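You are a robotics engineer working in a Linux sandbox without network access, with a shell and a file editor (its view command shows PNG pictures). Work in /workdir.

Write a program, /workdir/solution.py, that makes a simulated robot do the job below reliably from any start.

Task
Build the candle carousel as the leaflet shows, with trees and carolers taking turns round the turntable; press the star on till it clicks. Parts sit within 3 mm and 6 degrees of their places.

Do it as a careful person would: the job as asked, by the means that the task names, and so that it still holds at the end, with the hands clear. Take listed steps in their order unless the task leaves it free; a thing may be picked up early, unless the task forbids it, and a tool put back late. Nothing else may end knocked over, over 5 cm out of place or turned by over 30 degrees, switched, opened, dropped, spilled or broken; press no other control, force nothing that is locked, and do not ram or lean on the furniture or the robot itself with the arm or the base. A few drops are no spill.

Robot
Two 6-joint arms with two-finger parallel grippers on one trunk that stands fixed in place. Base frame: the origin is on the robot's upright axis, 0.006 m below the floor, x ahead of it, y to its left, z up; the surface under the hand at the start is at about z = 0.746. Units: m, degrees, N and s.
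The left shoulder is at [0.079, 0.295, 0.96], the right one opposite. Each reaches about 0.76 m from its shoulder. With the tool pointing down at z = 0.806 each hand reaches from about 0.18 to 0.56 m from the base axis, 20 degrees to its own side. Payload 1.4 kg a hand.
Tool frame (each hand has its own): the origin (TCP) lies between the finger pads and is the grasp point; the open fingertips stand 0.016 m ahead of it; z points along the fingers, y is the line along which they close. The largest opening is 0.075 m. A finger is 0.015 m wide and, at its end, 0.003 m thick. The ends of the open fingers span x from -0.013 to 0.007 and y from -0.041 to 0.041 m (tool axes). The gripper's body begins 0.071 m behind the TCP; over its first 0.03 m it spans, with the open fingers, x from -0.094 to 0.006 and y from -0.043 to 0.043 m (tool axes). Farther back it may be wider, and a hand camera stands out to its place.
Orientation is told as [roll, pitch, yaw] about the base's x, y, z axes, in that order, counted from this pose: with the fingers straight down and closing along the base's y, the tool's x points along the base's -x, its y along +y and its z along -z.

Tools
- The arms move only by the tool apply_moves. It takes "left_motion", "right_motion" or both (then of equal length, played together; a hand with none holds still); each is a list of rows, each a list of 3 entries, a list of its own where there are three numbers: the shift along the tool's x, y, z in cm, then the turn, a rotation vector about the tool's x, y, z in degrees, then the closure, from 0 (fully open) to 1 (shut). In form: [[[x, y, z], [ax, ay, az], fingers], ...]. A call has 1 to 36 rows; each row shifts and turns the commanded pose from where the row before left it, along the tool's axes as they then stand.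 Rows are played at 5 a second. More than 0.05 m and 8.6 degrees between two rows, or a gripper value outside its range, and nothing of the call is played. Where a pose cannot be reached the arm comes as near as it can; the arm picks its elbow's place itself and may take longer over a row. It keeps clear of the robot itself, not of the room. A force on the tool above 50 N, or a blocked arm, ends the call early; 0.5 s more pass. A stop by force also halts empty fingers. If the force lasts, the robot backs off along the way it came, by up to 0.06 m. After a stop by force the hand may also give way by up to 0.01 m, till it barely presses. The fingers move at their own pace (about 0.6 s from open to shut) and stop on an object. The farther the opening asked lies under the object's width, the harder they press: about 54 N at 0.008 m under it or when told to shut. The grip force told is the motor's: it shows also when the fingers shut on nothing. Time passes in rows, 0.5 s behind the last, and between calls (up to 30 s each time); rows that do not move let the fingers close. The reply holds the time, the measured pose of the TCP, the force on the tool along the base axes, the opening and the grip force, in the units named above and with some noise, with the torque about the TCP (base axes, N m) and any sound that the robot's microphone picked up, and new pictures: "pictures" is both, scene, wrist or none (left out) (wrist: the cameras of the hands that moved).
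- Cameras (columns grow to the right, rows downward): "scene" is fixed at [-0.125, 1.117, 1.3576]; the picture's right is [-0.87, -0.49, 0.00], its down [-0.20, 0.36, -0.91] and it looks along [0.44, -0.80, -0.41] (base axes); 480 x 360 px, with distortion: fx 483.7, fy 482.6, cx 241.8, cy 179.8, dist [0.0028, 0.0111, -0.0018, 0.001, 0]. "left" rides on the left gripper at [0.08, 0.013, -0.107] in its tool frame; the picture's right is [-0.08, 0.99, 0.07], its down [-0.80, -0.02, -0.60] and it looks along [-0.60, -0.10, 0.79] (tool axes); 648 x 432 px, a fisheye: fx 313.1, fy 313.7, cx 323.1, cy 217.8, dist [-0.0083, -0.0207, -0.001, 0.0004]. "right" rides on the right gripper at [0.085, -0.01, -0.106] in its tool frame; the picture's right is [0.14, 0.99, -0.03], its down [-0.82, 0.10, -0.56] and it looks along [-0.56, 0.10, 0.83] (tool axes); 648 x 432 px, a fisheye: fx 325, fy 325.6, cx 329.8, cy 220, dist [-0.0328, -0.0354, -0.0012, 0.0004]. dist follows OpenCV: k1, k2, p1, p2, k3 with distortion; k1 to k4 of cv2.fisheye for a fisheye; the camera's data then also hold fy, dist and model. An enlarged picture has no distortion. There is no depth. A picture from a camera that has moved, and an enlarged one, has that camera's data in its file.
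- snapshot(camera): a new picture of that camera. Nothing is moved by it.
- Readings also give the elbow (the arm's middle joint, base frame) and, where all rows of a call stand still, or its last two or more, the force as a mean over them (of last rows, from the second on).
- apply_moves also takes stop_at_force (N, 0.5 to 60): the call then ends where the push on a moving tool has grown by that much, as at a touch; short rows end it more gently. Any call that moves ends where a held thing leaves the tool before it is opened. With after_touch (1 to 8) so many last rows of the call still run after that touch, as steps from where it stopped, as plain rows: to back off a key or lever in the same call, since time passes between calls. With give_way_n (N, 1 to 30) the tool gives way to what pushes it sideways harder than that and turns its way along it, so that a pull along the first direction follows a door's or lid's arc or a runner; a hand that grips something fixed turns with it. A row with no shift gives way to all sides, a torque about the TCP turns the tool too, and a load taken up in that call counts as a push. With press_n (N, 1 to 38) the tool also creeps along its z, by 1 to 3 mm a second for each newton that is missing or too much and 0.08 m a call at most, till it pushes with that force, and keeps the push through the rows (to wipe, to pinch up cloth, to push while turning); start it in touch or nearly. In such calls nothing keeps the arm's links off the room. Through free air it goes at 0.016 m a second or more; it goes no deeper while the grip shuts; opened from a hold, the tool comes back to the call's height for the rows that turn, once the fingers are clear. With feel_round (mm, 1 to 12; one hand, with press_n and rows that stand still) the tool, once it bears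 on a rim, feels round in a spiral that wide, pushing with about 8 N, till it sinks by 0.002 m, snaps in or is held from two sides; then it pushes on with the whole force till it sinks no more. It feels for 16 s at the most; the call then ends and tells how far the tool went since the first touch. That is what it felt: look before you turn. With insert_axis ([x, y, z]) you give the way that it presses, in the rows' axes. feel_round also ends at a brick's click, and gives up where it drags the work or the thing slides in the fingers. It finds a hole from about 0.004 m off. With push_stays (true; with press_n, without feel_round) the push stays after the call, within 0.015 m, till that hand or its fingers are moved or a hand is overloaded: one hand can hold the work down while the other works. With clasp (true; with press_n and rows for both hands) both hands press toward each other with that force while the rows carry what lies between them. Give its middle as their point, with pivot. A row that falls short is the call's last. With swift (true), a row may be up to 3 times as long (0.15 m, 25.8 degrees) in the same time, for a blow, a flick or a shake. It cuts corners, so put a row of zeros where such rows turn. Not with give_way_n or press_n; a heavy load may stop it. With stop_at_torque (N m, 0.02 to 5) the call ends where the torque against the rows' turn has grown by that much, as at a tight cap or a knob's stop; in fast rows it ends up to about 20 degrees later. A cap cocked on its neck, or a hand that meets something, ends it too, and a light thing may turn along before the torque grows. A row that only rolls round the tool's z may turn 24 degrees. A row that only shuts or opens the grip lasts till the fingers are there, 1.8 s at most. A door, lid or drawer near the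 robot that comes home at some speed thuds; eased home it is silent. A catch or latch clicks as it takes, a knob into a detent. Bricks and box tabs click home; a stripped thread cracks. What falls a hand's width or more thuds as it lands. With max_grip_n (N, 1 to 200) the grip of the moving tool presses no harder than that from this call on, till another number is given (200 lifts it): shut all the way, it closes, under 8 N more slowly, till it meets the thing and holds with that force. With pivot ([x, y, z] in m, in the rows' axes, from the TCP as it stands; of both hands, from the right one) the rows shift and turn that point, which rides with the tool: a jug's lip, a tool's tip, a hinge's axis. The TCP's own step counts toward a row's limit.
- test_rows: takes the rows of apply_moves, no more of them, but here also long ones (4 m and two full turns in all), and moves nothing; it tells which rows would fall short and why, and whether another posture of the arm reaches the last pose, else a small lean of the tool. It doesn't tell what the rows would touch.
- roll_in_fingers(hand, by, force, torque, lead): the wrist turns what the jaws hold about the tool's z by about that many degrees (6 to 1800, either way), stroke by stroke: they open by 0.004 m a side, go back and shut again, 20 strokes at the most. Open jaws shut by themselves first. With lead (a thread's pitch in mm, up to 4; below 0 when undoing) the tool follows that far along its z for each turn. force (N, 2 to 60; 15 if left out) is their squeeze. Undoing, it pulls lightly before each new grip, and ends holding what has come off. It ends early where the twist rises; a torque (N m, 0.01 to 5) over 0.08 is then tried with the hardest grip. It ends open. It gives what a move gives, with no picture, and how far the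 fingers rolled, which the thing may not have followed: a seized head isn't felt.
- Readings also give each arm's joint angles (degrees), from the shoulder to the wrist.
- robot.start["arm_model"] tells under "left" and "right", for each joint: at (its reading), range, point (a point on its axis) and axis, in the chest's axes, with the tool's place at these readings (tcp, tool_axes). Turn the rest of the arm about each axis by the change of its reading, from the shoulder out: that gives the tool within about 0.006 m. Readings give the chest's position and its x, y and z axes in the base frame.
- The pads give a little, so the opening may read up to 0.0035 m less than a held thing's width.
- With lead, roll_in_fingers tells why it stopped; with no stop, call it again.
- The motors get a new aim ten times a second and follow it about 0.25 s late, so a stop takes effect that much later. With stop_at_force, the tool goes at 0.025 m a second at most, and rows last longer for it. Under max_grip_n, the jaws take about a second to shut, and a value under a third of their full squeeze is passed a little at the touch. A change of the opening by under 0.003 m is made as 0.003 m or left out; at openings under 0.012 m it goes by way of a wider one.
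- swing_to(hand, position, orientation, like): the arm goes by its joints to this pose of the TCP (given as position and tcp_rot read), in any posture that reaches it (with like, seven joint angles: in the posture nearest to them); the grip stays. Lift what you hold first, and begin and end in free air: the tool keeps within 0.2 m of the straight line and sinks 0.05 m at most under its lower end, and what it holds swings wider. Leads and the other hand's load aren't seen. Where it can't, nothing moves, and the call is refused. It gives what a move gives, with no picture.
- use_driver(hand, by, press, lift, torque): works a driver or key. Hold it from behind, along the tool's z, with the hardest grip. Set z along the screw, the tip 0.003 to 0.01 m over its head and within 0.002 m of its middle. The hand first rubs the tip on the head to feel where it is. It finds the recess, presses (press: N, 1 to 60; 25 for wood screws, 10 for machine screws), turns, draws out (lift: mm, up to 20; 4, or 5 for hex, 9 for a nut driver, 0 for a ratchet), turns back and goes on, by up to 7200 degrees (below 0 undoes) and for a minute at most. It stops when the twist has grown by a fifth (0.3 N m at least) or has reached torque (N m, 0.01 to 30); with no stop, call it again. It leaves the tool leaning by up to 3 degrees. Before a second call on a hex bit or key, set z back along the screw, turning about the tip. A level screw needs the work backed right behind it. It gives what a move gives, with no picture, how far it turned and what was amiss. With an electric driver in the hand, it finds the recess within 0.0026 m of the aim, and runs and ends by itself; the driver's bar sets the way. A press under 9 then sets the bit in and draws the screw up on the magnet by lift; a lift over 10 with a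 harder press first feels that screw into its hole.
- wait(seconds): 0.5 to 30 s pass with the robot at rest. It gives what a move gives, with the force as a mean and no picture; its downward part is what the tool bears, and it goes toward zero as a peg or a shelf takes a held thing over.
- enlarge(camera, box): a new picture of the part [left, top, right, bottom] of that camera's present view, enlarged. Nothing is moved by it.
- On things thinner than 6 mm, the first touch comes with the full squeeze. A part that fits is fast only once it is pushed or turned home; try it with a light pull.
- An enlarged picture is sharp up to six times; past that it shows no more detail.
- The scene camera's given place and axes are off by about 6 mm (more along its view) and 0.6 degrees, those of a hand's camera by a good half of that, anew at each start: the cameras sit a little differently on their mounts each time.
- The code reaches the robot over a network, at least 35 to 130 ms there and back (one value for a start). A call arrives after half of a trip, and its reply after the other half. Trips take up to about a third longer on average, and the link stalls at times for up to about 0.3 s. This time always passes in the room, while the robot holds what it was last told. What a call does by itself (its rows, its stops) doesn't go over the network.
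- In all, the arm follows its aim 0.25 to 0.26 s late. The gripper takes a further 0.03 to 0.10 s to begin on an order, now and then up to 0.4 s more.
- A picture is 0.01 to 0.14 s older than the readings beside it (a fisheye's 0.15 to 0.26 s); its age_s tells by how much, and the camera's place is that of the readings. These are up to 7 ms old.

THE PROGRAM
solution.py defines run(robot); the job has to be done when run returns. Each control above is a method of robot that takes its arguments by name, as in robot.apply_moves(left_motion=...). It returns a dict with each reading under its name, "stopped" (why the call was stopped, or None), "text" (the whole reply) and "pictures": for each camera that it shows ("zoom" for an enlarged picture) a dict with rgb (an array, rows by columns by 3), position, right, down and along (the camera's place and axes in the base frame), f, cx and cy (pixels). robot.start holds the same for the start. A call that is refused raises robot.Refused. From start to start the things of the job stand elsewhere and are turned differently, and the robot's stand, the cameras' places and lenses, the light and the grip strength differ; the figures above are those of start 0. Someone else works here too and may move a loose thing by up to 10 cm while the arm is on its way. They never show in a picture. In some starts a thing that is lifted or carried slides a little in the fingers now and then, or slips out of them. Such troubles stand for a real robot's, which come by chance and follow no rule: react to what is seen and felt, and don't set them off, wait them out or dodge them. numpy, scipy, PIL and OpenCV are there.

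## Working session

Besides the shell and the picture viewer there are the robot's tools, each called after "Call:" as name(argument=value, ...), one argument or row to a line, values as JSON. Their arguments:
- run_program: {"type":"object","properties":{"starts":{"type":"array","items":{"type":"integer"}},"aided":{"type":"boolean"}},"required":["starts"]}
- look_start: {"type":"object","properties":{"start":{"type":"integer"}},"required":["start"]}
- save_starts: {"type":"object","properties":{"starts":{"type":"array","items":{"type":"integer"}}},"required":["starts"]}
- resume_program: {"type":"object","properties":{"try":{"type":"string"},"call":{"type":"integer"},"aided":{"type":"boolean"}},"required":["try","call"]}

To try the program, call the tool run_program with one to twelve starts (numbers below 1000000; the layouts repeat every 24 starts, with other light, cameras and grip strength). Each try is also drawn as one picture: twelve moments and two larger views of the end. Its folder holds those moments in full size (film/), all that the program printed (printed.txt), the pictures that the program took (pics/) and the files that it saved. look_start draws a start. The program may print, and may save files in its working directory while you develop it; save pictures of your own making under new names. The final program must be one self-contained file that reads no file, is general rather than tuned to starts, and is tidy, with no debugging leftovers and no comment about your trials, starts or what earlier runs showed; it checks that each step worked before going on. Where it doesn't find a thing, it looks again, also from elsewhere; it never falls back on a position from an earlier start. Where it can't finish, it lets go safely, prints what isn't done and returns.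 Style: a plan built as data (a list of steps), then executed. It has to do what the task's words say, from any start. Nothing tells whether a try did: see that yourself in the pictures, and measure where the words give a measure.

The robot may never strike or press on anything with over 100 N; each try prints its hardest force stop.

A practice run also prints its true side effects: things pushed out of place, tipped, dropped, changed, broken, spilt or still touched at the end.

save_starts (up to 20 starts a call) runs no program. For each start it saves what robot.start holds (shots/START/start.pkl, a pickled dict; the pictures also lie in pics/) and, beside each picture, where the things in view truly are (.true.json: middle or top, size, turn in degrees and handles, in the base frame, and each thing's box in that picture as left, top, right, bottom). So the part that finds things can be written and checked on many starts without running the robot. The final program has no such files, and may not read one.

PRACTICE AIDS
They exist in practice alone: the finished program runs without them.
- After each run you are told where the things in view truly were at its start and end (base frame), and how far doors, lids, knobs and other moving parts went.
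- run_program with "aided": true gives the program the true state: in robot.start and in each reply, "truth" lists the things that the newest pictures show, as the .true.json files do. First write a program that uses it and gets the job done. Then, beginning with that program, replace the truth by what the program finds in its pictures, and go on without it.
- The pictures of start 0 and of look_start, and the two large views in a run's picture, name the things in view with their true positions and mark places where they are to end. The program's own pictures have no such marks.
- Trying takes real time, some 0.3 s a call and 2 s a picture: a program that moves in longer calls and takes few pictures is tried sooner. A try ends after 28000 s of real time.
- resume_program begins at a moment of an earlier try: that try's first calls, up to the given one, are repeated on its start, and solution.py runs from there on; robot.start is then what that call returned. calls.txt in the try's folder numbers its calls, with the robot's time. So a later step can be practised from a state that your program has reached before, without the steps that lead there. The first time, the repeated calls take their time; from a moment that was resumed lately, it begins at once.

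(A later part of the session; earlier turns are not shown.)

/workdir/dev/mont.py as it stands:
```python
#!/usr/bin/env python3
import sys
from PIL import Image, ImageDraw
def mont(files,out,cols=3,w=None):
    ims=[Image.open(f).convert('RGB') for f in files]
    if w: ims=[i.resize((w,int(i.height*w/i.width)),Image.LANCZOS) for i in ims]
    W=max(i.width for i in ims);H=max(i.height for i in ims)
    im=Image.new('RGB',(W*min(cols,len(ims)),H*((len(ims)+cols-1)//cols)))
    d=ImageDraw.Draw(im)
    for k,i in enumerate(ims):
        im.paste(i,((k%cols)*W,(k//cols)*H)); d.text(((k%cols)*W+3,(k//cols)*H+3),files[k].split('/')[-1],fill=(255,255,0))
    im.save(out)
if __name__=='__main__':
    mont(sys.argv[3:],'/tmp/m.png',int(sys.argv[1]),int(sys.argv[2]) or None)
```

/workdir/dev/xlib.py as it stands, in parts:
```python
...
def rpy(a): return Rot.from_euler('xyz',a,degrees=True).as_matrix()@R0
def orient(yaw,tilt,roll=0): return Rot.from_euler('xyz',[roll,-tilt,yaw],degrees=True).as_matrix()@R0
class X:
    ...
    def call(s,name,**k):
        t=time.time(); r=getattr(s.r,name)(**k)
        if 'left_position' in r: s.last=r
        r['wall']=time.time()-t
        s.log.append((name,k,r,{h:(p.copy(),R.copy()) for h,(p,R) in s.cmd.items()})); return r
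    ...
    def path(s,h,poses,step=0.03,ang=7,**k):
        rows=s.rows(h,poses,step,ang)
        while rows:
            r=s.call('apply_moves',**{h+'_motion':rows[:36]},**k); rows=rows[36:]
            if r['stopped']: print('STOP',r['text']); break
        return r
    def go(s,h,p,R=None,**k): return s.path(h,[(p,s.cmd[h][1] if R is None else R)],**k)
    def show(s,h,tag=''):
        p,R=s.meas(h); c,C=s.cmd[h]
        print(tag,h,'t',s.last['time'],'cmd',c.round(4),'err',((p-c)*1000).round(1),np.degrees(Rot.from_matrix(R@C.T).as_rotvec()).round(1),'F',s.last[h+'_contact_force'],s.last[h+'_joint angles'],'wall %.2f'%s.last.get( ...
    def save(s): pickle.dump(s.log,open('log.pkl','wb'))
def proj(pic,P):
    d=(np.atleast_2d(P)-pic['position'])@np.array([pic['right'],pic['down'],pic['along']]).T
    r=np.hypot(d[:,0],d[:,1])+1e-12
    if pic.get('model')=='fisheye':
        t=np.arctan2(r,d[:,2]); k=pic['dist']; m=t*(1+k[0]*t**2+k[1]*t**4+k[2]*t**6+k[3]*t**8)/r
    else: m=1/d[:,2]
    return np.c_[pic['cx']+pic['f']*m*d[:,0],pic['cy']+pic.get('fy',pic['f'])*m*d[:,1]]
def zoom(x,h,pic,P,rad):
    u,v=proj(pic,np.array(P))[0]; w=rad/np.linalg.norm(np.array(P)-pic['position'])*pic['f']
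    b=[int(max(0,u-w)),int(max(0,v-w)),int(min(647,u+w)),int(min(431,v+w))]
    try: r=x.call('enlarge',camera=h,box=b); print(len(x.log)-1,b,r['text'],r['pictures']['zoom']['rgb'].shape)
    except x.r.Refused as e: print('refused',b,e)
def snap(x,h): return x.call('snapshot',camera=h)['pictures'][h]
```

View /tmp/m1.png

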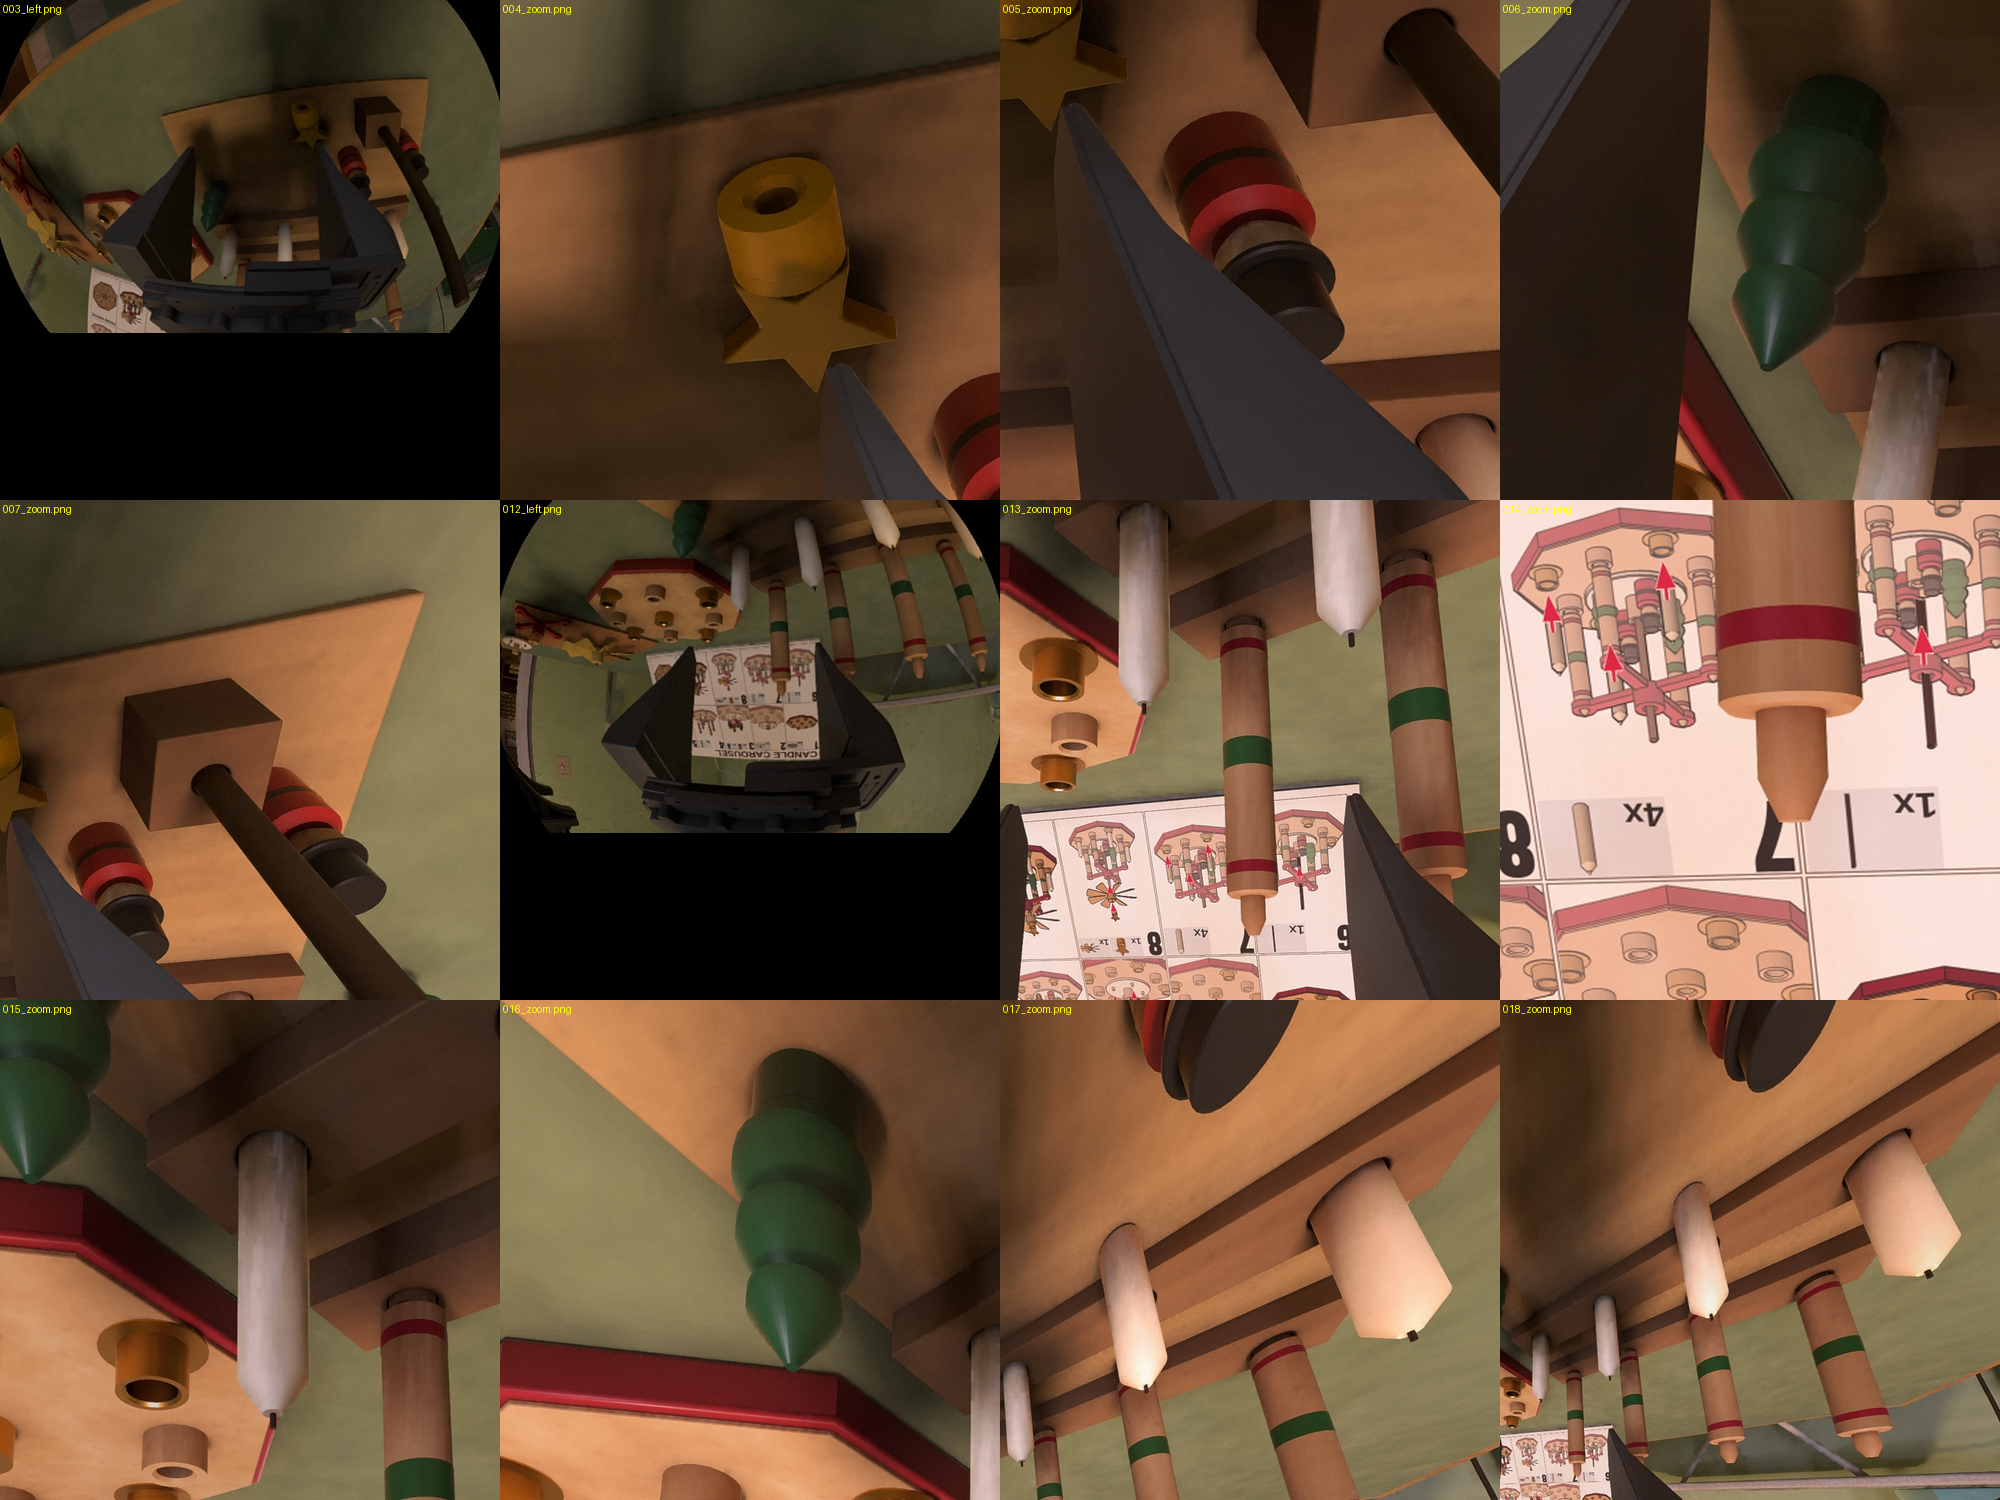

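View /tmp/m.png

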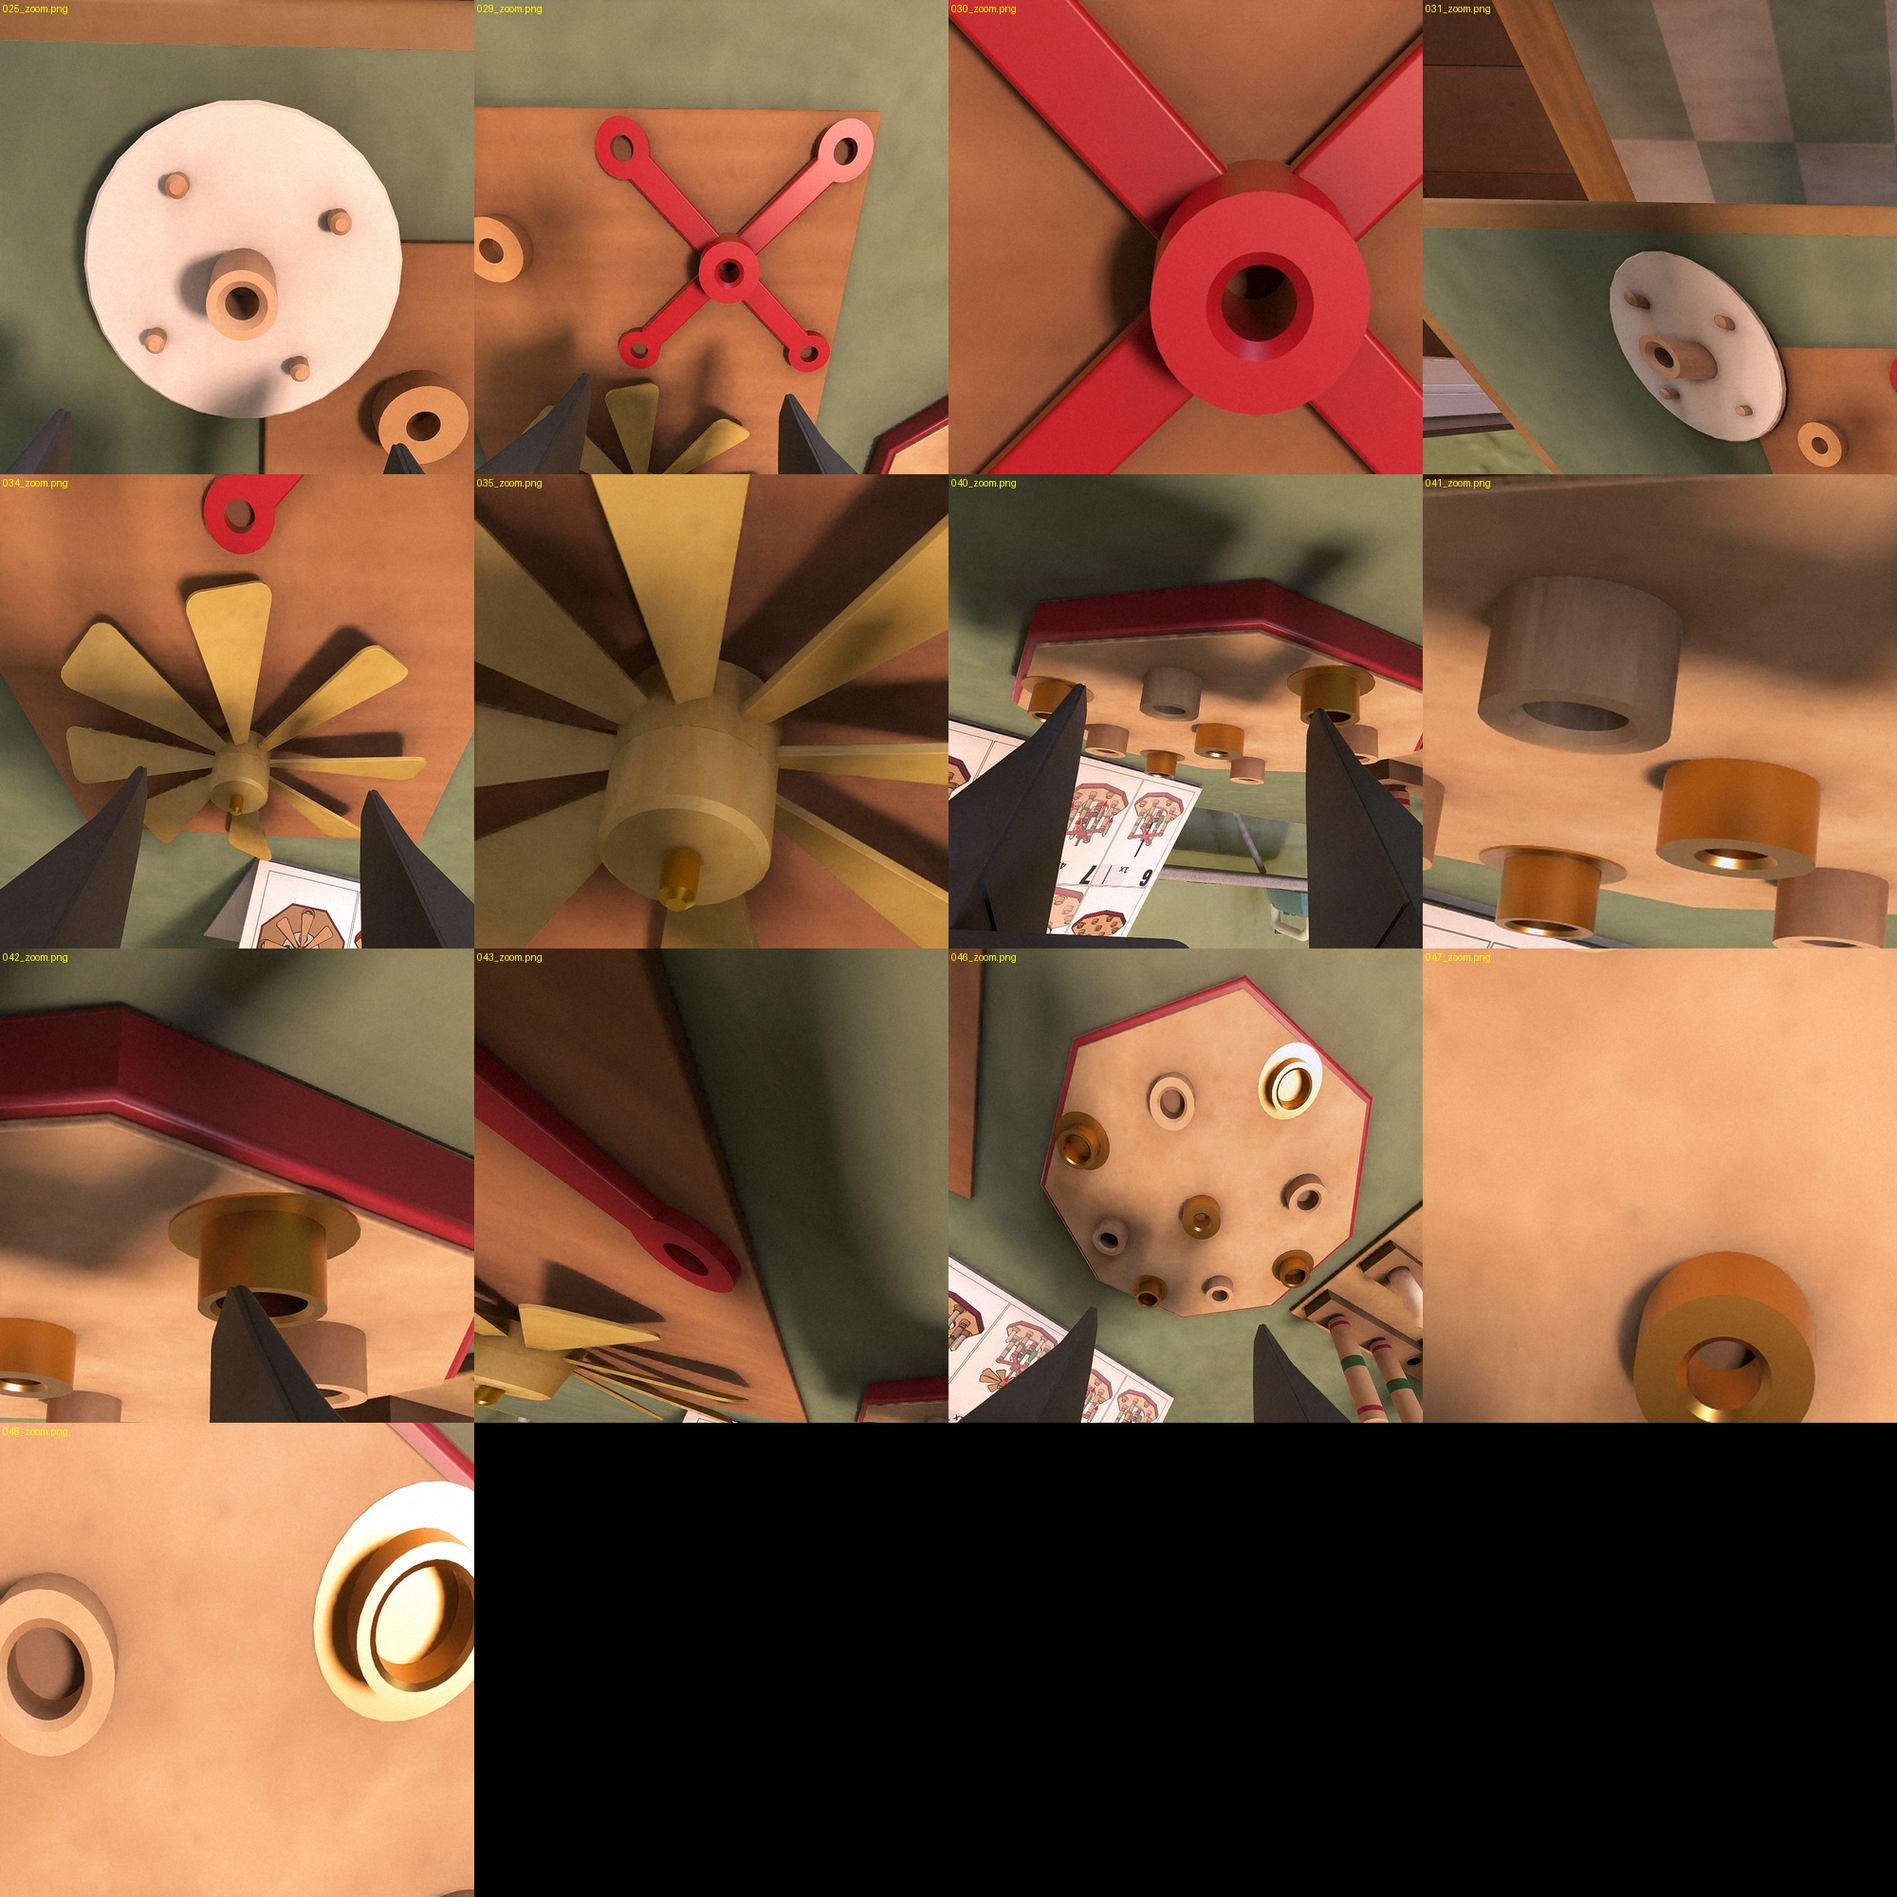

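```bash
cd /workdir; mkdir -p src; cat > src/a_geometry.py <<'E'
import itertools
from dataclasses import dataclass

import cv2
import numpy as np
from scipy.optimize import least_squares
from scipy.spatial import ConvexHull
from scipy.spatial.transform import Rotation

MM = 0.001
DEG = np.pi / 180
UP = np.array([0.0, 0.0, 1.0])
HANDS = ("left", "right")
FINGERS_DOWN = np.diag([-1.0, 1.0, -1.0])


class Trouble(Exception):
    """A step did not work."""


# ---------------------------------------------------------------- geometry

def unit(v):
    v = np.asarray(v, float)
    return v / (np.linalg.norm(v, axis=-1, keepdims=True) + 1e-12)


def norm(v):
    return np.linalg.norm(v, axis=-1)


def turn(rotvec):
    return cv2.Rodrigues(np.asarray(rotvec, float))[0]


def turn_of(matrix):
    return Rotation.from_matrix(matrix).as_rotvec()


def turn_onto(a, b):
    """The shortest rotation that takes direction a to direction b."""
    axis = np.cross(a, b)
    return turn(unit(axis) * np.arctan2(norm(axis), np.dot(a, b)))


def pose(position=(0, 0, 0), rotation=None):
    result = np.eye(4)
    result[:3, 3] = position
    if rotation is not None:
        result[:3, :3] = rotation
    return result


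def inverse(frame):
    return pose(-frame[:3, :3].T @ frame[:3, 3], frame[:3, :3].T)


def place(frame, points):
    return np.asarray(points, float) @ frame[:3, :3].T + frame[:3, 3]


def shifted(frame, shift):
    return pose(frame[:3, 3] + shift, frame[:3, :3])


def nudged(frame, twist):
    """The frame shifted by twist[:3] and turned about its own origin by twist[3:]."""
    return pose(frame[:3, 3] + twist[:3], turn(twist[3:]) @ frame[:3, :3])


def twist_between(a, b):
    return np.r_[b[:3, 3] - a[:3, 3], turn_of(b[:3, :3] @ a[:3, :3].T)]


def lean_of(frame):
    return np.arccos(np.clip(frame[2, 2], -1, 1))


def yaw_of(frame):
    level = turn_onto(frame[:3, 2], UP) @ frame[:3, 0]
    return np.arctan2(level[1], level[0])


def heading(angle):
    return np.stack([np.cos(angle), np.sin(angle), np.zeros_like(angle)], -1)


def wrap(angle, period=2 * np.pi):
    return (angle + period / 2) % period - period / 2


def hand_rotation(yaw, tilt):
    """Tool axes for fingers that lean by tilt from straight down, toward the heading yaw."""
    return turn(yaw * UP) @ turn([0, -tilt, 0]) @ FINGERS_DOWN
E
cat > /tmp/k.py <<'E'
import sys; sys.path[:0]=['/workdir/src','/workdir/dev']
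from a_geometry import *
import pickle
np.set_printoptions(precision=4,suppress=True,linewidth=150)
for s in (0,1,2,3):
  st=pickle.load(open(f'/workdir/shots/{s}/start.pkl','rb'))
  for h in HANDS:
    m=st['arm_model'][h]; q=np.array([0,0,0,90,90,90,0.]); T=np.eye(4); out=[]
    for i in (0,1,3,4,5,6):
        a=unit(m['axis'][i]);p=np.array(m['point'][i]); out.append(np.r_[place(T,p),T[:3,:3]@a])
        R=turn(a*(q[i]-m['at'][i])*DEG); T=T@pose(p-R@p,R)
    if s==0: print(np.array(out))
    print(s,h,place(T,m['tcp']),(T[:3,:3]@np.array(m['tool_axes']).T).ravel())
import glob
from xlib import rpy
for h in HANDS:
  L=[]
  for s in range(40):
    st=pickle.load(open(f'/workdir/shots/{s}/start.pkl','rb')); p=st['pictures'][h]; R=rpy(st[h+'_tcp_rot'])
    L.append(np.r_[st[h+'_position'],R.T@(p['position']-st[h+'_position']),R.T@p['along'],p['f'],st[h+'_tcp_rot']])
  L=np.array(L); print(h,L.min(0),'\n',L.max(0))
E
python3 /tmp/k.py
```

```text
[[ 0.06    0.3    -0.0409  0.      0.     -1.    ]
 [ 0.08    0.3     0.      0.      1.      0.    ]
 [ 0.08    0.3     0.2641  0.      1.      0.    ]
 [ 0.3249  0.3     0.324   0.      1.      0.    ]
 [ 0.3645  0.3     0.25    1.     -0.      0.0002]
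 [ 0.325   0.3     0.2147 -0.0002 -0.      1.    ]]
0 left [0.281  0.3    0.0837] [-1.      0.0002  0.0002  0.0001  1.      0.     -0.0002  0.     -1.    ]
[[ 0.06   -0.3    -0.0409  0.      0.      1.    ]
 [ 0.08   -0.2999  0.     -0.      1.      0.    ]
 [ 0.0801 -0.3     0.264  -0.      1.      0.    ]
 [ 0.3251 -0.3     0.324  -0.      1.      0.    ]
 [ 0.3645 -0.3001  0.25   -1.     -0.      0.0001]
 [ 0.325  -0.3     0.2147 -0.0001  0.     -1.    ]]
0 right [ 0.2809 -0.3001  0.0837] [-1.     -0.0001 -0.0001 -0.0001  1.      0.      0.0001  0.     -1.    ]
1 left [0.281  0.3    0.0837] [-1.      0.0001  0.      0.0001  1.     -0.     -0.     -0.     -1.    ]
1 right [ 0.281  -0.3     0.0837] [-1.      0.0001  0.0001  0.      1.     -0.0001 -0.0001 -0.0001 -1.    ]
2 left [0.281  0.3    0.0837] [-1.      0.     -0.0002  0.      1.      0.      0.0001  0.     -1.    ]
2 right [ 0.281  -0.3     0.0838] [-1.     -0.0001  0.0001 -0.0001  1.      0.     -0.0001  0.     -1.    ]
3 left [0.281  0.3    0.0837] [-1.     -0.0001 -0.0001 -0.0001  1.      0.      0.0001  0.     -1.    ]
3 right [ 0.281  -0.3     0.0838] [-1.     -0.      0.     -0.      1.     -0.0001  0.     -0.     -1.    ]
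left [  0.1761   0.1661   0.9519   0.0786   0.0014  -0.111   -0.6736  -0.1308   0.7342 296.3     -0.5     -1.3     -0.5   ] 
 [  0.366    0.562    1.0292   0.0896   0.0141  -0.1043  -0.5441   0.008    0.8387 344.5      1.1      0.5      0.3   ]
right [  0.2538  -0.3022   0.8885   0.0761  -0.013   -0.1113  -0.6772  -0.0094   0.7358 300.6     -1.3     -0.7     -0.2   ] 
 [  0.3935   0.0344   1.024    0.0895  -0.0009  -0.1043  -0.5373   0.1243   0.8407 348.9      0.8      1.1      0.5   ]
```

```bash
cd /workdir; cat > src/b_arm.py <<'E'


# ---------------------------------------------------------------- arm kinematics

SHOULDER = {"left": np.array([0.06, 0.3, 0.96]), "right": np.array([0.06, -0.3, 0.96])}
JOINT_AXES = np.eye(3)[[2, 1, 1, 1, 0, 2]]
LINKS = np.array([[20, 0, 0], [0, 0, 264], [245, 0, 60], [0, 0, -74], [0, 0, 0], [-44, 0, -166.3]]) * MM
JOINT_RANGE = np.array([[-148, 148], [-88, 118], [-88, 85], [-178, -2], [-88, 88], [-118, 118]]) * DEG


def forward(hand, joints):
    """The tool's pose and the six joint frames."""
    frame, frames = pose(SHOULDER[hand]), []
    for axis, angle, link in zip(JOINT_AXES, joints, LINKS):
        frames.append(frame @ pose(rotation=turn(axis * angle)))
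        frame = frames[-1] @ pose(link)
    return frame @ pose(rotation=FINGERS_DOWN), np.array(frames)


def joints_for(hand, tools):
    """Elbow-up joint angles for tool poses, and how far (rad) they stay from the joints' ends."""
    axes = tools[..., :3, :3] @ FINGERS_DOWN
    wrist = tools[..., :3, 3] - axes @ LINKS[5] - SHOULDER[hand]
    swing = np.arctan2(wrist[..., 1], wrist[..., 0])
    out, side = heading(swing), heading(swing + np.pi / 2)
    back = axes[..., 2]
    pitch = np.arctan2((back * out).sum(-1), back[..., 2])
    roll = -np.arcsin(np.clip((back * side).sum(-1), -1, 1))
    ahead = out * np.cos(pitch)[..., None] - UP * np.sin(pitch)[..., None]
    spin = np.arctan2(-(ahead * axes[..., 1]).sum(-1), (ahead * axes[..., 0]).sum(-1))
    far = norm(wrist[..., :2]) - LINKS[0, 0] - LINKS[3, 2] * np.sin(pitch)
    high = wrist[..., 2] - LINKS[3, 2] * np.cos(pitch)
    upper, fore = norm(LINKS[1]), norm(LINKS[2])
    cosine = (far ** 2 + high ** 2 - upper ** 2 - fore ** 2) / (2 * upper * fore)
    bend = np.arccos(np.clip(cosine, -1, 1))
    lift = np.arctan2(far, high) - np.arctan2(fore * np.sin(bend), upper + fore * np.cos(bend))
    elbow = bend - np.arctan2(LINKS[2, 0], LINKS[2, 2])
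    joints = np.stack([swing, lift, elbow, pitch - lift - elbow, roll, spin], -1)
    room = np.minimum(joints - JOINT_RANGE[:, 0], JOINT_RANGE[:, 1] - joints).min(-1)
    return joints, np.minimum(room, (0.97 - cosine) * 3)
E
cat > dev/load.py <<'E'
import glob,sys,pickle,json,time,os
for _f in sorted(glob.glob('/workdir/src/*.py')): exec(compile(open(_f).read(),_f,'exec'))
np.set_printoptions(precision=2,suppress=True,linewidth=170)
E
cat > solution.py <<'E'
import sys; sys.path.insert(0,'/workdir/dev')
from xlib import *
import load as L
def run(robot):
    x=X(robot); rng=np.random.default_rng(1)
    T={t['name']:t for t in robot.start['truth']}; B=np.array(T['carousel base']['centre'])
    park={'left':[0.30,0.42,1.02],'right':[0.30,-0.42,1.02]}
    for h in L.HANDS: x.go(h,park[h],orient(0,10))
    for h in L.HANDS:
        sg=1 if h=='left' else -1
        n=0
        while n<22:
            if n<16: p=B+[rng.uniform(-.13,.08),rng.uniform(-.08,.08),0]; p[2]=rng.uniform(0.92,1.0)
            else: p=np.array([rng.uniform(.3,.5),B[1]+sg*rng.uniform(.15,.3),rng.uniform(.93,1.0)])
            R=orient(-sg*rng.uniform(-50,100),rng.uniform(-5,35),rng.uniform(-5,5))
            if L.joints_for(h,L.pose(p,R))[1]<0.05: continue
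            pic0=robot.start['pictures'][h]; R_=rpy(robot.start[h+'_tcp_rot']); M=R@R_.T
            pic=dict(pic0,position=p+M@(pic0['position']-robot.start[h+'_position']),right=M@pic0['right'],down=M@pic0['down'],along=M@pic0['along'])
            u,v=proj(pic,B)[0]
            if not (50<v<215 and 110<u<540): continue
            n+=1; x.go(h,p,R,step=0.04); pic=snap(x,h)
            if n<=16: zoom(x,h,pic,B,0.11)
            if n==3:
                for g in (0.5,0.8,1,0):
                    x.g[h]=g; x.path(h,[x.cmd[h]]*2); x.call('enlarge',camera=h,box=[200,130,450,380])
        x.go(h,park[h],orient(0,10))
    # look at the left gripper with the right camera
    x.go('right',[0.36,-0.2,1.0],orient(75,65)); 
    for yaw in (0,-90,70):
        x.go('left',[0.36,0.06,0.95],orient(yaw,0)); pic=snap(x,'right'); zoom(x,'right',pic,[0.36,0.06,1.04],0.17); zoom(x,'right',pic,[0.36,0.06,0.975],0.07)
    x.go('left',park['left'],orient(0,10))
    h='right'; a=np.radians(T['carousel base']['yaw']+90); d=np.array([np.cos(a),np.sin(a),0]); s=T['carousel base']['size'][0]/0.2
    P=B-d*0.082*s; P[2]=T['carousel base']['foot_top_z'][1]
    x.go(h,P+[0,0,0.15],orient(10,0)); x.go(h,P+[0,0,0.03]); x.go(h,P+[0,0,0.008],step=0.005,pictures='wrist'); x.show(h)
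    x.g[h]=1; x.go(h,P+[0,0,0.008],pictures='wrist',max_grip_n=30); print(x.last['right_opening'],x.last['right_grip_force'])
    x.go(h,P+[0,0,0.008]-d*0.09,step=0.01,pictures='wrist'); x.show(h)
    x.go(h,P+[0,-0.04,0.008]-d*0.07,orient(55,0),step=0.01,ang=3,pictures='wrist'); x.show(h)
    x.g[h]=0; x.go(h,x.cmd[h][0]); x.go(h,x.cmd[h][0]+[0,0,0.1],pictures='both')
    x.save()
E
```

```text
(no output)
```

Call:
run_program(
  starts=[0,1,5],
  aided=true,
)

```text
start 0: the program ran to its end; ended at 155 s after 162 calls; force stops 0; side effects: none; picture: runs/007_start0/film.png
truly, at the start (base frame, m): carousel base middle [0.488, 0.005, 0.762], turned -83.0 degrees; carousel turntable middle [0.326, -0.424, 0.768], turned 42.0 degrees; green fir tree middle [0.41, 0.41, 0.774], turned 41.0 degrees; red caroler middle [0.312, 0.33, 0.778], turned 40.0 degrees; green fir tree middle [0.366, 0.155, 0.781], turned -83.0 degrees; red caroler middle [0.33, 0.282, 0.778], turned 74.0 degrees; carousel pillar middle [0.464, 0.35, 0.819], turned -34.0 degrees; carousel candle middle [0.402, 0.342, 0.788], turned -60.0 degrees; carousel pillar middle [0.45, 0.286, 0.819], turned 11.0 degrees; carousel candle middle [0.388, 0.274, 0.788], turned -7.0 degrees; carousel pillar middle [0.48, 0.231, 0.819], turned -39.0 degrees; carousel candle middle [0.418, 0.223, 0.788], turned -130.0 degrees; carousel pillar middle [0.488, 0.171, 0.819], turned -83.0 degrees; carousel candle middle [0.426, 0.163, 0.788], turned -83.0 degrees; carousel cross middle [0.356, -0.237, 0.765], turned 98.0 degrees; carousel spindle middle [0.287, 0.296, 0.833], turned -159.0 degrees
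truly, at the end (base frame, m): carousel base middle [0.433, -0.021, 0.763], turned -68.0 degrees; carousel turntable middle [0.326, -0.424, 0.768], turned 42.0 degrees; green fir tree middle [0.41, 0.41, 0.774], turned 41.0 degrees; red caroler middle [0.312, 0.33, 0.778], turned 40.0 degrees; green fir tree middle [0.366, 0.155, 0.781], turned -83.0 degrees; red caroler middle [0.33, 0.282, 0.778], turned 74.0 degrees; carousel pillar middle [0.464, 0.35, 0.819], turned -34.0 degrees; carousel candle middle [0.402, 0.342, 0.788], turned -60.0 degrees; carousel pillar middle [0.45, 0.286, 0.819], turned 11.0 degrees; carousel candle middle [0.388, 0.274, 0.788], turned -7.0 degrees; carousel pillar middle [0.48, 0.231, 0.819], turned -39.0 degrees; carousel candle middle [0.418, 0.223, 0.788], turned -130.0 degrees; carousel pillar middle [0.488, 0.171, 0.819], turned -83.0 degrees; carousel candle middle [0.426, 0.163, 0.788], turned -83.0 degrees; carousel cross middle [0.356, -0.237, 0.765], turned 98.0 degrees; carousel spindle middle [0.287, 0.296, 0.833], turned -159.0 degrees
s an f, cx and cy of its own (648, 648, 3)
55 [259, 10, 463, 214] 2.41 times; it has an f, cx and cy of its own (648, 648, 3)
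58 [262, 0, 464, 202] 2.33 times; it has an f, cx and cy of its own (648, 648, 3)
74 [183, 0, 375, 164] 2.48 times; it has an f, cx and cy of its own (648, 648, 3)
77 [171, 42, 389, 260] 2.38 times; it has an f, cx and cy of its own (648, 648, 3)
80 [181, 105, 380, 303] 2.88 times; it has an f, cx and cy of its own (648, 648, 3)
91 [137, 47, 350, 260] 2.26 times; it has an f, cx and cy of its own (648, 648, 3)
94 [240, 0, 456, 186] 2.27 times; it has an f, cx and cy of its own (648, 648, 3)
97 [199, 31, 405, 238] 2.53 times; it has an f, cx and cy of its own (648, 648, 3)
100 [304, 56, 527, 279] 2.18 times; it has an f, cx and cy of its own (648, 648, 3)
103 [260, 5, 479, 225] 2.14 times; it has an f, cx and cy of its own (648, 648, 3)
106 [153, 53, 348, 248] 2.58 times; it has an f, cx and cy of its own (648, 648, 3)
109 [256, 9, 465, 218] 2.33 times; it has an f, cx and cy of its own (648, 648, 3)
112 [158, 4, 372, 218] 2.07 times; it has an f, cx and cy of its own (648, 648, 3)
115 [139, 0, 381, 229] 1.79 times; it has an f, cx and cy of its own (648, 648, 3)
118 [153, 19, 368, 234] 2.16 times; it has an f, cx and cy of its own (648, 648, 3)
121 [250, 0, 461, 182] 2.32 times; it has an f, cx and cy of its own (648, 648, 3)
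124 [251, 0, 498, 196] 1.87 times; it has an f, cx and cy of its own (648, 648, 3)
127 [224, 0, 429, 178] 2.43 times; it has an f, cx and cy of its own (648, 648, 3)
144 [221, 94, 498, 371] 1.91 times; it has an f, cx and cy of its own (648, 648, 3)
145 [309, 122, 425, 238] 5.24 times; it has an f, cx and cy of its own (648, 648, 3)
148 [221, 94, 498, 371] 1.91 times; it has an f, cx and cy of its own (648, 648, 3)
149 [309, 122, 425, 238] 5.24 times; it has an f, cx and cy of its own (648, 648, 3)
152 [221, 94, 498, 371] 1.91 times; it has an f, cx and cy of its own (648, 648, 3)
153 [309, 122, 425, 238] 5.24 times; it has an f, cx and cy of its own (648, 648, 3)
 right t 141.8 cmd [ 0.4  -0.01  0.79] err [ 3.1 -2.4  5.2] [ 1.3 -1.2  0.7] F [0.0, -0.6, 0.4] [37.7, 56.7, 0.0, 63.6, 58.0, 89.6, 27.0] wall 2.15
0.0216 26.5
 right t 147.5 cmd [ 0.31 -0.02  0.79] err [37.  11.1  1.9] [ 4.7 -7.9 -0.4] F [6.0, 1.6, 3.7] [43.1, 40.8, 0.0, 93.3, 37.0, 92.0, 33.3] wall 4.32
 right t 151.8 cmd [ 0.33 -0.05  0.79] err [12.8  8.5 -0.8] [ 3.9 -3.  -1.2] F [1.4, 1.7, 0.7] [42.8, 39.9, 0.0, 95.6, 39.6, 89.3, -11.0] wall 7.13

start 1: the program ran to its end; ended at 154 s after 162 calls; force stops 0; side effects: wc base is still touched; picture: runs/007_start1/film.png
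truly, at the start (base frame, m): carousel base middle [0.465, 0.076, 0.757], turned -80.0 degrees; carousel turntable middle [0.373, -0.365, 0.761], turned 52.0 degrees; green fir tree middle [0.414, 0.449, 0.767], turned -63.0 degrees; red caroler middle [0.36, 0.337, 0.77], turned -95.0 degrees; green fir tree middle [0.38, 0.232, 0.773], turned -81.0 degrees; red caroler middle [0.277, 0.386, 0.77], turned 72.0 degrees; carousel pillar middle [0.441, 0.42, 0.807], turned 83.0 degrees; carousel candle middle [0.408, 0.399, 0.779], turned 173.0 degrees; carousel pillar middle [0.471, 0.355, 0.807], turned 60.0 degrees; carousel candle middle [0.416, 0.346, 0.779], turned 28.0 degrees; carousel pillar middle [0.48, 0.302, 0.807], turned 25.0 degrees; carousel candle middle [0.425, 0.293, 0.779], turned -52.0 degrees; carousel pillar middle [0.488, 0.249, 0.807], turned -81.0 degrees; carousel candle middle [0.433, 0.24, 0.779], turned -81.0 degrees; carousel cross middle [0.387, -0.185, 0.758], turned -169.0 degrees; carousel spindle middle [0.306, 0.356, 0.819], turned 34.0 degrees
truly, at the end (base frame, m): carousel base middle [0.383, 0.023, 0.843], turned -73.0 degrees; carousel turntable middle [0.373, -0.365, 0.761], turned 52.0 degrees; red caroler middle [0.36, 0.337, 0.77], turned -95.0 degrees; green fir tree middle [0.38, 0.232, 0.773], turned -81.0 degrees; red caroler middle [0.277, 0.386, 0.77], turned 72.0 degrees; carousel pillar middle [0.441, 0.42, 0.807], turned 83.0 degrees; carousel candle middle [0.408, 0.399, 0.779], turned 173.0 degrees; carousel pillar middle [0.471, 0.355, 0.807], turned 60.0 degrees; carousel candle middle [0.416, 0.346, 0.779], turned 28.0 degrees; carousel pillar middle [0.48, 0.302, 0.807], turned 25.0 degrees; carousel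 candle middle [0.425, 0.293, 0.779], turned -52.0 degrees; carousel pillar middle [0.488, 0.249, 0.807], turned -81.0 degrees; carousel candle middle [0.433, 0.24, 0.779], turned -81.0 degrees; carousel cross middle [0.387, -0.185, 0.758], turned -169.0 degrees; carousel spindle middle [0.306, 0.356, 0.819], turned 34.0 degrees; carousel fan middle [0.559, -0.211, 0.774], turned -75.0 degrees
its own (648, 648, 3)
106 [181, 44, 378, 242] 2.69 times; it has an f, cx and cy of its own (648, 648, 3)
109 [283, 68, 498, 283] 2.29 times; it has an f, cx and cy of its own (648, 648, 3)
112 [237, 22, 437, 221] 2.48 times; it has an f, cx and cy of its own (648, 648, 3)
115 [128, 1, 356, 229] 1.86 times; it has an f, cx and cy of its own (648, 648, 3)
118 [139, 31, 343, 236] 2.34 times; it has an f, cx and cy of its own (648, 648, 3)
121 [164, 0, 380, 161] 2.18 times; it has an f, cx and cy of its own (648, 648, 3)
124 [232, 0, 433, 183] 2.39 times; it has an f, cx and cy of its own (648, 648, 3)
127 [231, 0, 468, 202] 1.91 times; it has an f, cx and cy of its own (648, 648, 3)
144 [199, 106, 469, 377] 1.95 times; it has an f, cx and cy of its own (648, 648, 3)
145 [284, 133, 396, 246] 5.42 times; it has an f, cx and cy of its own (648, 648, 3)
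148 [199, 106, 469, 377] 1.95 times; it has an f, cx and cy of its own (648, 648, 3)
149 [284, 133, 396, 246] 5.42 times; it has an f, cx and cy of its own (648, 648, 3)
152 [199, 106, 469, 377] 1.95 times; it has an f, cx and cy of its own (648, 648, 3)
153 [284, 133, 396, 246] 5.42 times; it has an f, cx and cy of its own (648, 648, 3)
 right t 136.3 cmd [0.39 0.06 0.78] err [ 7.1 -9.8 11.5] [ 4.1 -4.1  4.3] F [0.1, -0.7, -0.3] [43.8, 61.8, 0.0, 53.7, 58.7, 89.7, 29.5] wall 2.24
0.0165 32.2
STOP time: 142.7
left_position: [0.3008, 0.422, 1.0232]
left_tcp_rot: [0.1, -10.1, 0.3]
left_contact_force: [-0.5, 0.4, 0.2]
left_torque: [0.02, -0.01, -0.01]
left_opening: 0.0749
left_grip_force: 0.1
left_joint angles: [-25.5, 0.4, 0.0, 93.4, 77.0, 85.8, -24.8]
left_elbow: [0.0801, 0.309, 1.2241]
right_position: [0.3247, 0.0397, 0.7851]
right_tcp_rot: [4.1, -8.7, 13.5]
right_contact_force: [0.8, 0.5, 1.1]
right_torque: [0.0, -0.08, 0.0]
right_opening: 0.0
right_grip_force: 41.1
right_joint angles: [49.4, 44.3, 0.0, 88.0, 38.3, 91.8, 35.4]
right_elbow: [0.193, -0.145, 1.1491]
right joints allow a turn about the tool's z of: [80.0, -160.0]
chest position: [0.0001, -0.0, 0.9601]
chest axes: [[1.0, 0.0, 0.0], [0.0, 1.0, 0.0], [0.0, 0.0, 1.0]]
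stopped in row 9 (right hand): the held thing left the tool; the commanded pose is now the measured one
 right t 142.7 cmd [0.3  0.05 0.78] err [25.5 -7.1  6.1] [ 5.8 -7.7  3.8] F [0.8, 0.5, 1.1] [49.4, 44.3, 0.0, 88.0, 38.3, 91.8, 35.4] wall 5.11
 right t 146.2 cmd [0.32 0.01 0.78] err [26.6 -5.2  1.9] [ 5.3 -7.5  3.3] F [0.1, 0.6, 0.3] [48.7, 44.1, 0.0, 89.4, 37.5, 91.9, -9.8] wall 3.90

start 5: the program ran to its end; ended at 148 s after 162 calls; force stops 0; side effects: none; picture: runs/007_start5/film.png
truly, at the start (base frame, m): carousel base middle [0.467, 0.023, 0.753], turned -93.0 degrees; carousel turntable middle [0.371, -0.345, 0.764], turned 128.0 degrees; green fir tree middle [0.309, 0.378, 0.764], turned -124.0 degrees; red caroler middle [0.292, 0.271, 0.767], turned 111.0 degrees; green fir tree middle [0.243, 0.214, 0.764], turned -149.0 degrees; red caroler middle [0.358, 0.227, 0.767], turned 133.0 degrees; carousel pillar middle [0.466, 0.347, 0.803], turned -101.0 degrees; carousel candle middle [0.41, 0.344, 0.776], turned 127.0 degrees; carousel pillar middle [0.449, 0.295, 0.803], turned 147.0 degrees; carousel candle middle [0.387, 0.304, 0.776], turned -100.0 degrees; carousel pillar middle [0.472, 0.238, 0.803], turned -125.0 degrees; carousel candle middle [0.416, 0.235, 0.776], turned -106.0 degrees; carousel pillar middle [0.475, 0.184, 0.803], turned -87.0 degrees; carousel candle middle [0.419, 0.181, 0.776], turned -87.0 degrees; carousel cross middle [0.366, -0.238, 0.755], turned 95.0 degrees; carousel spindle middle [0.303, 0.311, 0.816], turned 115.0 degrees
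truly, at the end (base frame, m): carousel base middle [0.41, 0.011, 0.753], turned -75.0 degrees; carousel turntable middle [0.371, -0.345, 0.764], turned 128.0 degrees; green fir tree middle [0.309, 0.378, 0.764], turned -124.0 degrees; red caroler middle [0.292, 0.271, 0.767], turned 111.0 degrees; green fir tree middle [0.243, 0.214, 0.764], turned -149.0 degrees; red caroler middle [0.358, 0.227, 0.767], turned 133.0 degrees; carousel pillar middle [0.466, 0.347, 0.803], turned -101.0 degrees; carousel candle middle [0.41, 0.344, 0.776], turned 127.0 degrees; carousel pillar middle [0.449, 0.295, 0.803], turned 147.0 degrees; carousel candle middle [0.387, 0.304, 0.776], turned -100.0 degrees; carousel pillar middle [0.472, 0.238, 0.803], turned -125.0 degrees; carousel candle middle [0.416, 0.235, 0.776], turned -106.0 degrees; carousel pillar middle [0.475, 0.184, 0.803], turned -87.0 degrees; carousel candle middle [0.419, 0.181, 0.776], turned -87.0 degrees; carousel cross middle [0.366, -0.238, 0.755], turned 95.0 degrees; carousel spindle middle [0.303, 0.311, 0.816], turned 115.0 degrees
; it has an f, cx and cy of its own (648, 648, 3)
55 [259, 0, 450, 183] 2.60 times; it has an f, cx and cy of its own (648, 648, 3)
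58 [266, 0, 455, 163] 2.63 times; it has an f, cx and cy of its own (648, 648, 3)
74 [134, 36, 336, 237] 2.41 times; it has an f, cx and cy of its own (648, 648, 3)
77 [164, 0, 349, 157] 2.55 times; it has an f, cx and cy of its own (648, 648, 3)
80 [162, 38, 370, 247] 2.47 times; it has an f, cx and cy of its own (648, 648, 3)
91 [173, 95, 363, 286] 3.01 times; it has an f, cx and cy of its own (648, 648, 3)
94 [130, 47, 333, 250] 2.44 times; it has an f, cx and cy of its own (648, 648, 3)
97 [223, 0, 428, 171] 2.36 times; it has an f, cx and cy of its own (648, 648, 3)
100 [189, 28, 385, 224] 2.64 times; it has an f, cx and cy of its own (648, 648, 3)
103 [292, 48, 507, 263] 2.13 times; it has an f, cx and cy of its own (648, 648, 3)
106 [243, 0, 451, 206] 2.16 times; it has an f, cx and cy of its own (648, 648, 3)
109 [146, 55, 331, 240] 2.79 times; it has an f, cx and cy of its own (648, 648, 3)
112 [241, 3, 440, 202] 2.30 times; it has an f, cx and cy of its own (648, 648, 3)
115 [147, 5, 350, 209] 2.17 times; it has an f, cx and cy of its own (648, 648, 3)
118 [128, 0, 359, 218] 1.90 times; it has an f, cx and cy of its own (648, 648, 3)
121 [142, 20, 348, 225] 2.28 times; it has an f, cx and cy of its own (648, 648, 3)
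124 [193, 86, 411, 304] 2.63 times; it has an f, cx and cy of its own (648, 648, 3)
127 [234, 0, 436, 170] 2.38 times; it has an f, cx and cy of its own (648, 648, 3)
144 [211, 88, 483, 359] 1.91 times; it has an f, cx and cy of its own (648, 648, 3)
145 [293, 114, 407, 228] 5.23 times; it has an f, cx and cy of its own (648, 648, 3)
148 [211, 88, 483, 359] 1.91 times; it has an f, cx and cy of its own (648, 648, 3)
149 [293, 114, 407, 228] 5.23 times; it has an f, cx and cy of its own (648, 648, 3)
152 [211, 88, 483, 359] 1.91 times; it has an f, cx and cy of its own (648, 648, 3)
153 [293, 114, 407, 228] 5.23 times; it has an f, cx and cy of its own (648, 648, 3)
 right t 135.6 cmd [0.39 0.03 0.78] err [ 3.9 -2.3  8.5] [ 1.9 -1.8  1.8] F [-0.1, -0.8, 3.2] [41.6, 59.7, 0.0, 59.5, 58.3, 89.8, 29.8] wall 2.21
0.019 28.4
 right t 140.9 cmd [0.3  0.03 0.78] err [26.2  2.4  0.8] [ 3.6 -6.   0.1] F [5.0, 1.2, 3.7] [48.9, 46.3, 0.0, 86.4, 40.6, 92.2, 38.6] wall 4.37
 right t 144.8 cmd [ 0.32 -0.01  0.78] err [ 9.6  5.3 -0.9] [ 3.9 -2.3  0.6] F [2.6, 3.2, 0.3] [48.3, 45.0, 0.0, 89.4, 41.1, 89.1, -7.2] wall 6.53
```

```bash
cd /workdir; ls runs; d=$(ls -d runs/*start0 | tail -1); dev/mont.py 3 640 $(ls $d/pics/*zoom.png | tail -n 6) $(ls $d/pics/*right.png | tail -n 5| head -3)
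```

```text
003_start1
004_start1
005_start0
006_start0
007_start0
007_start1
007_start5
```

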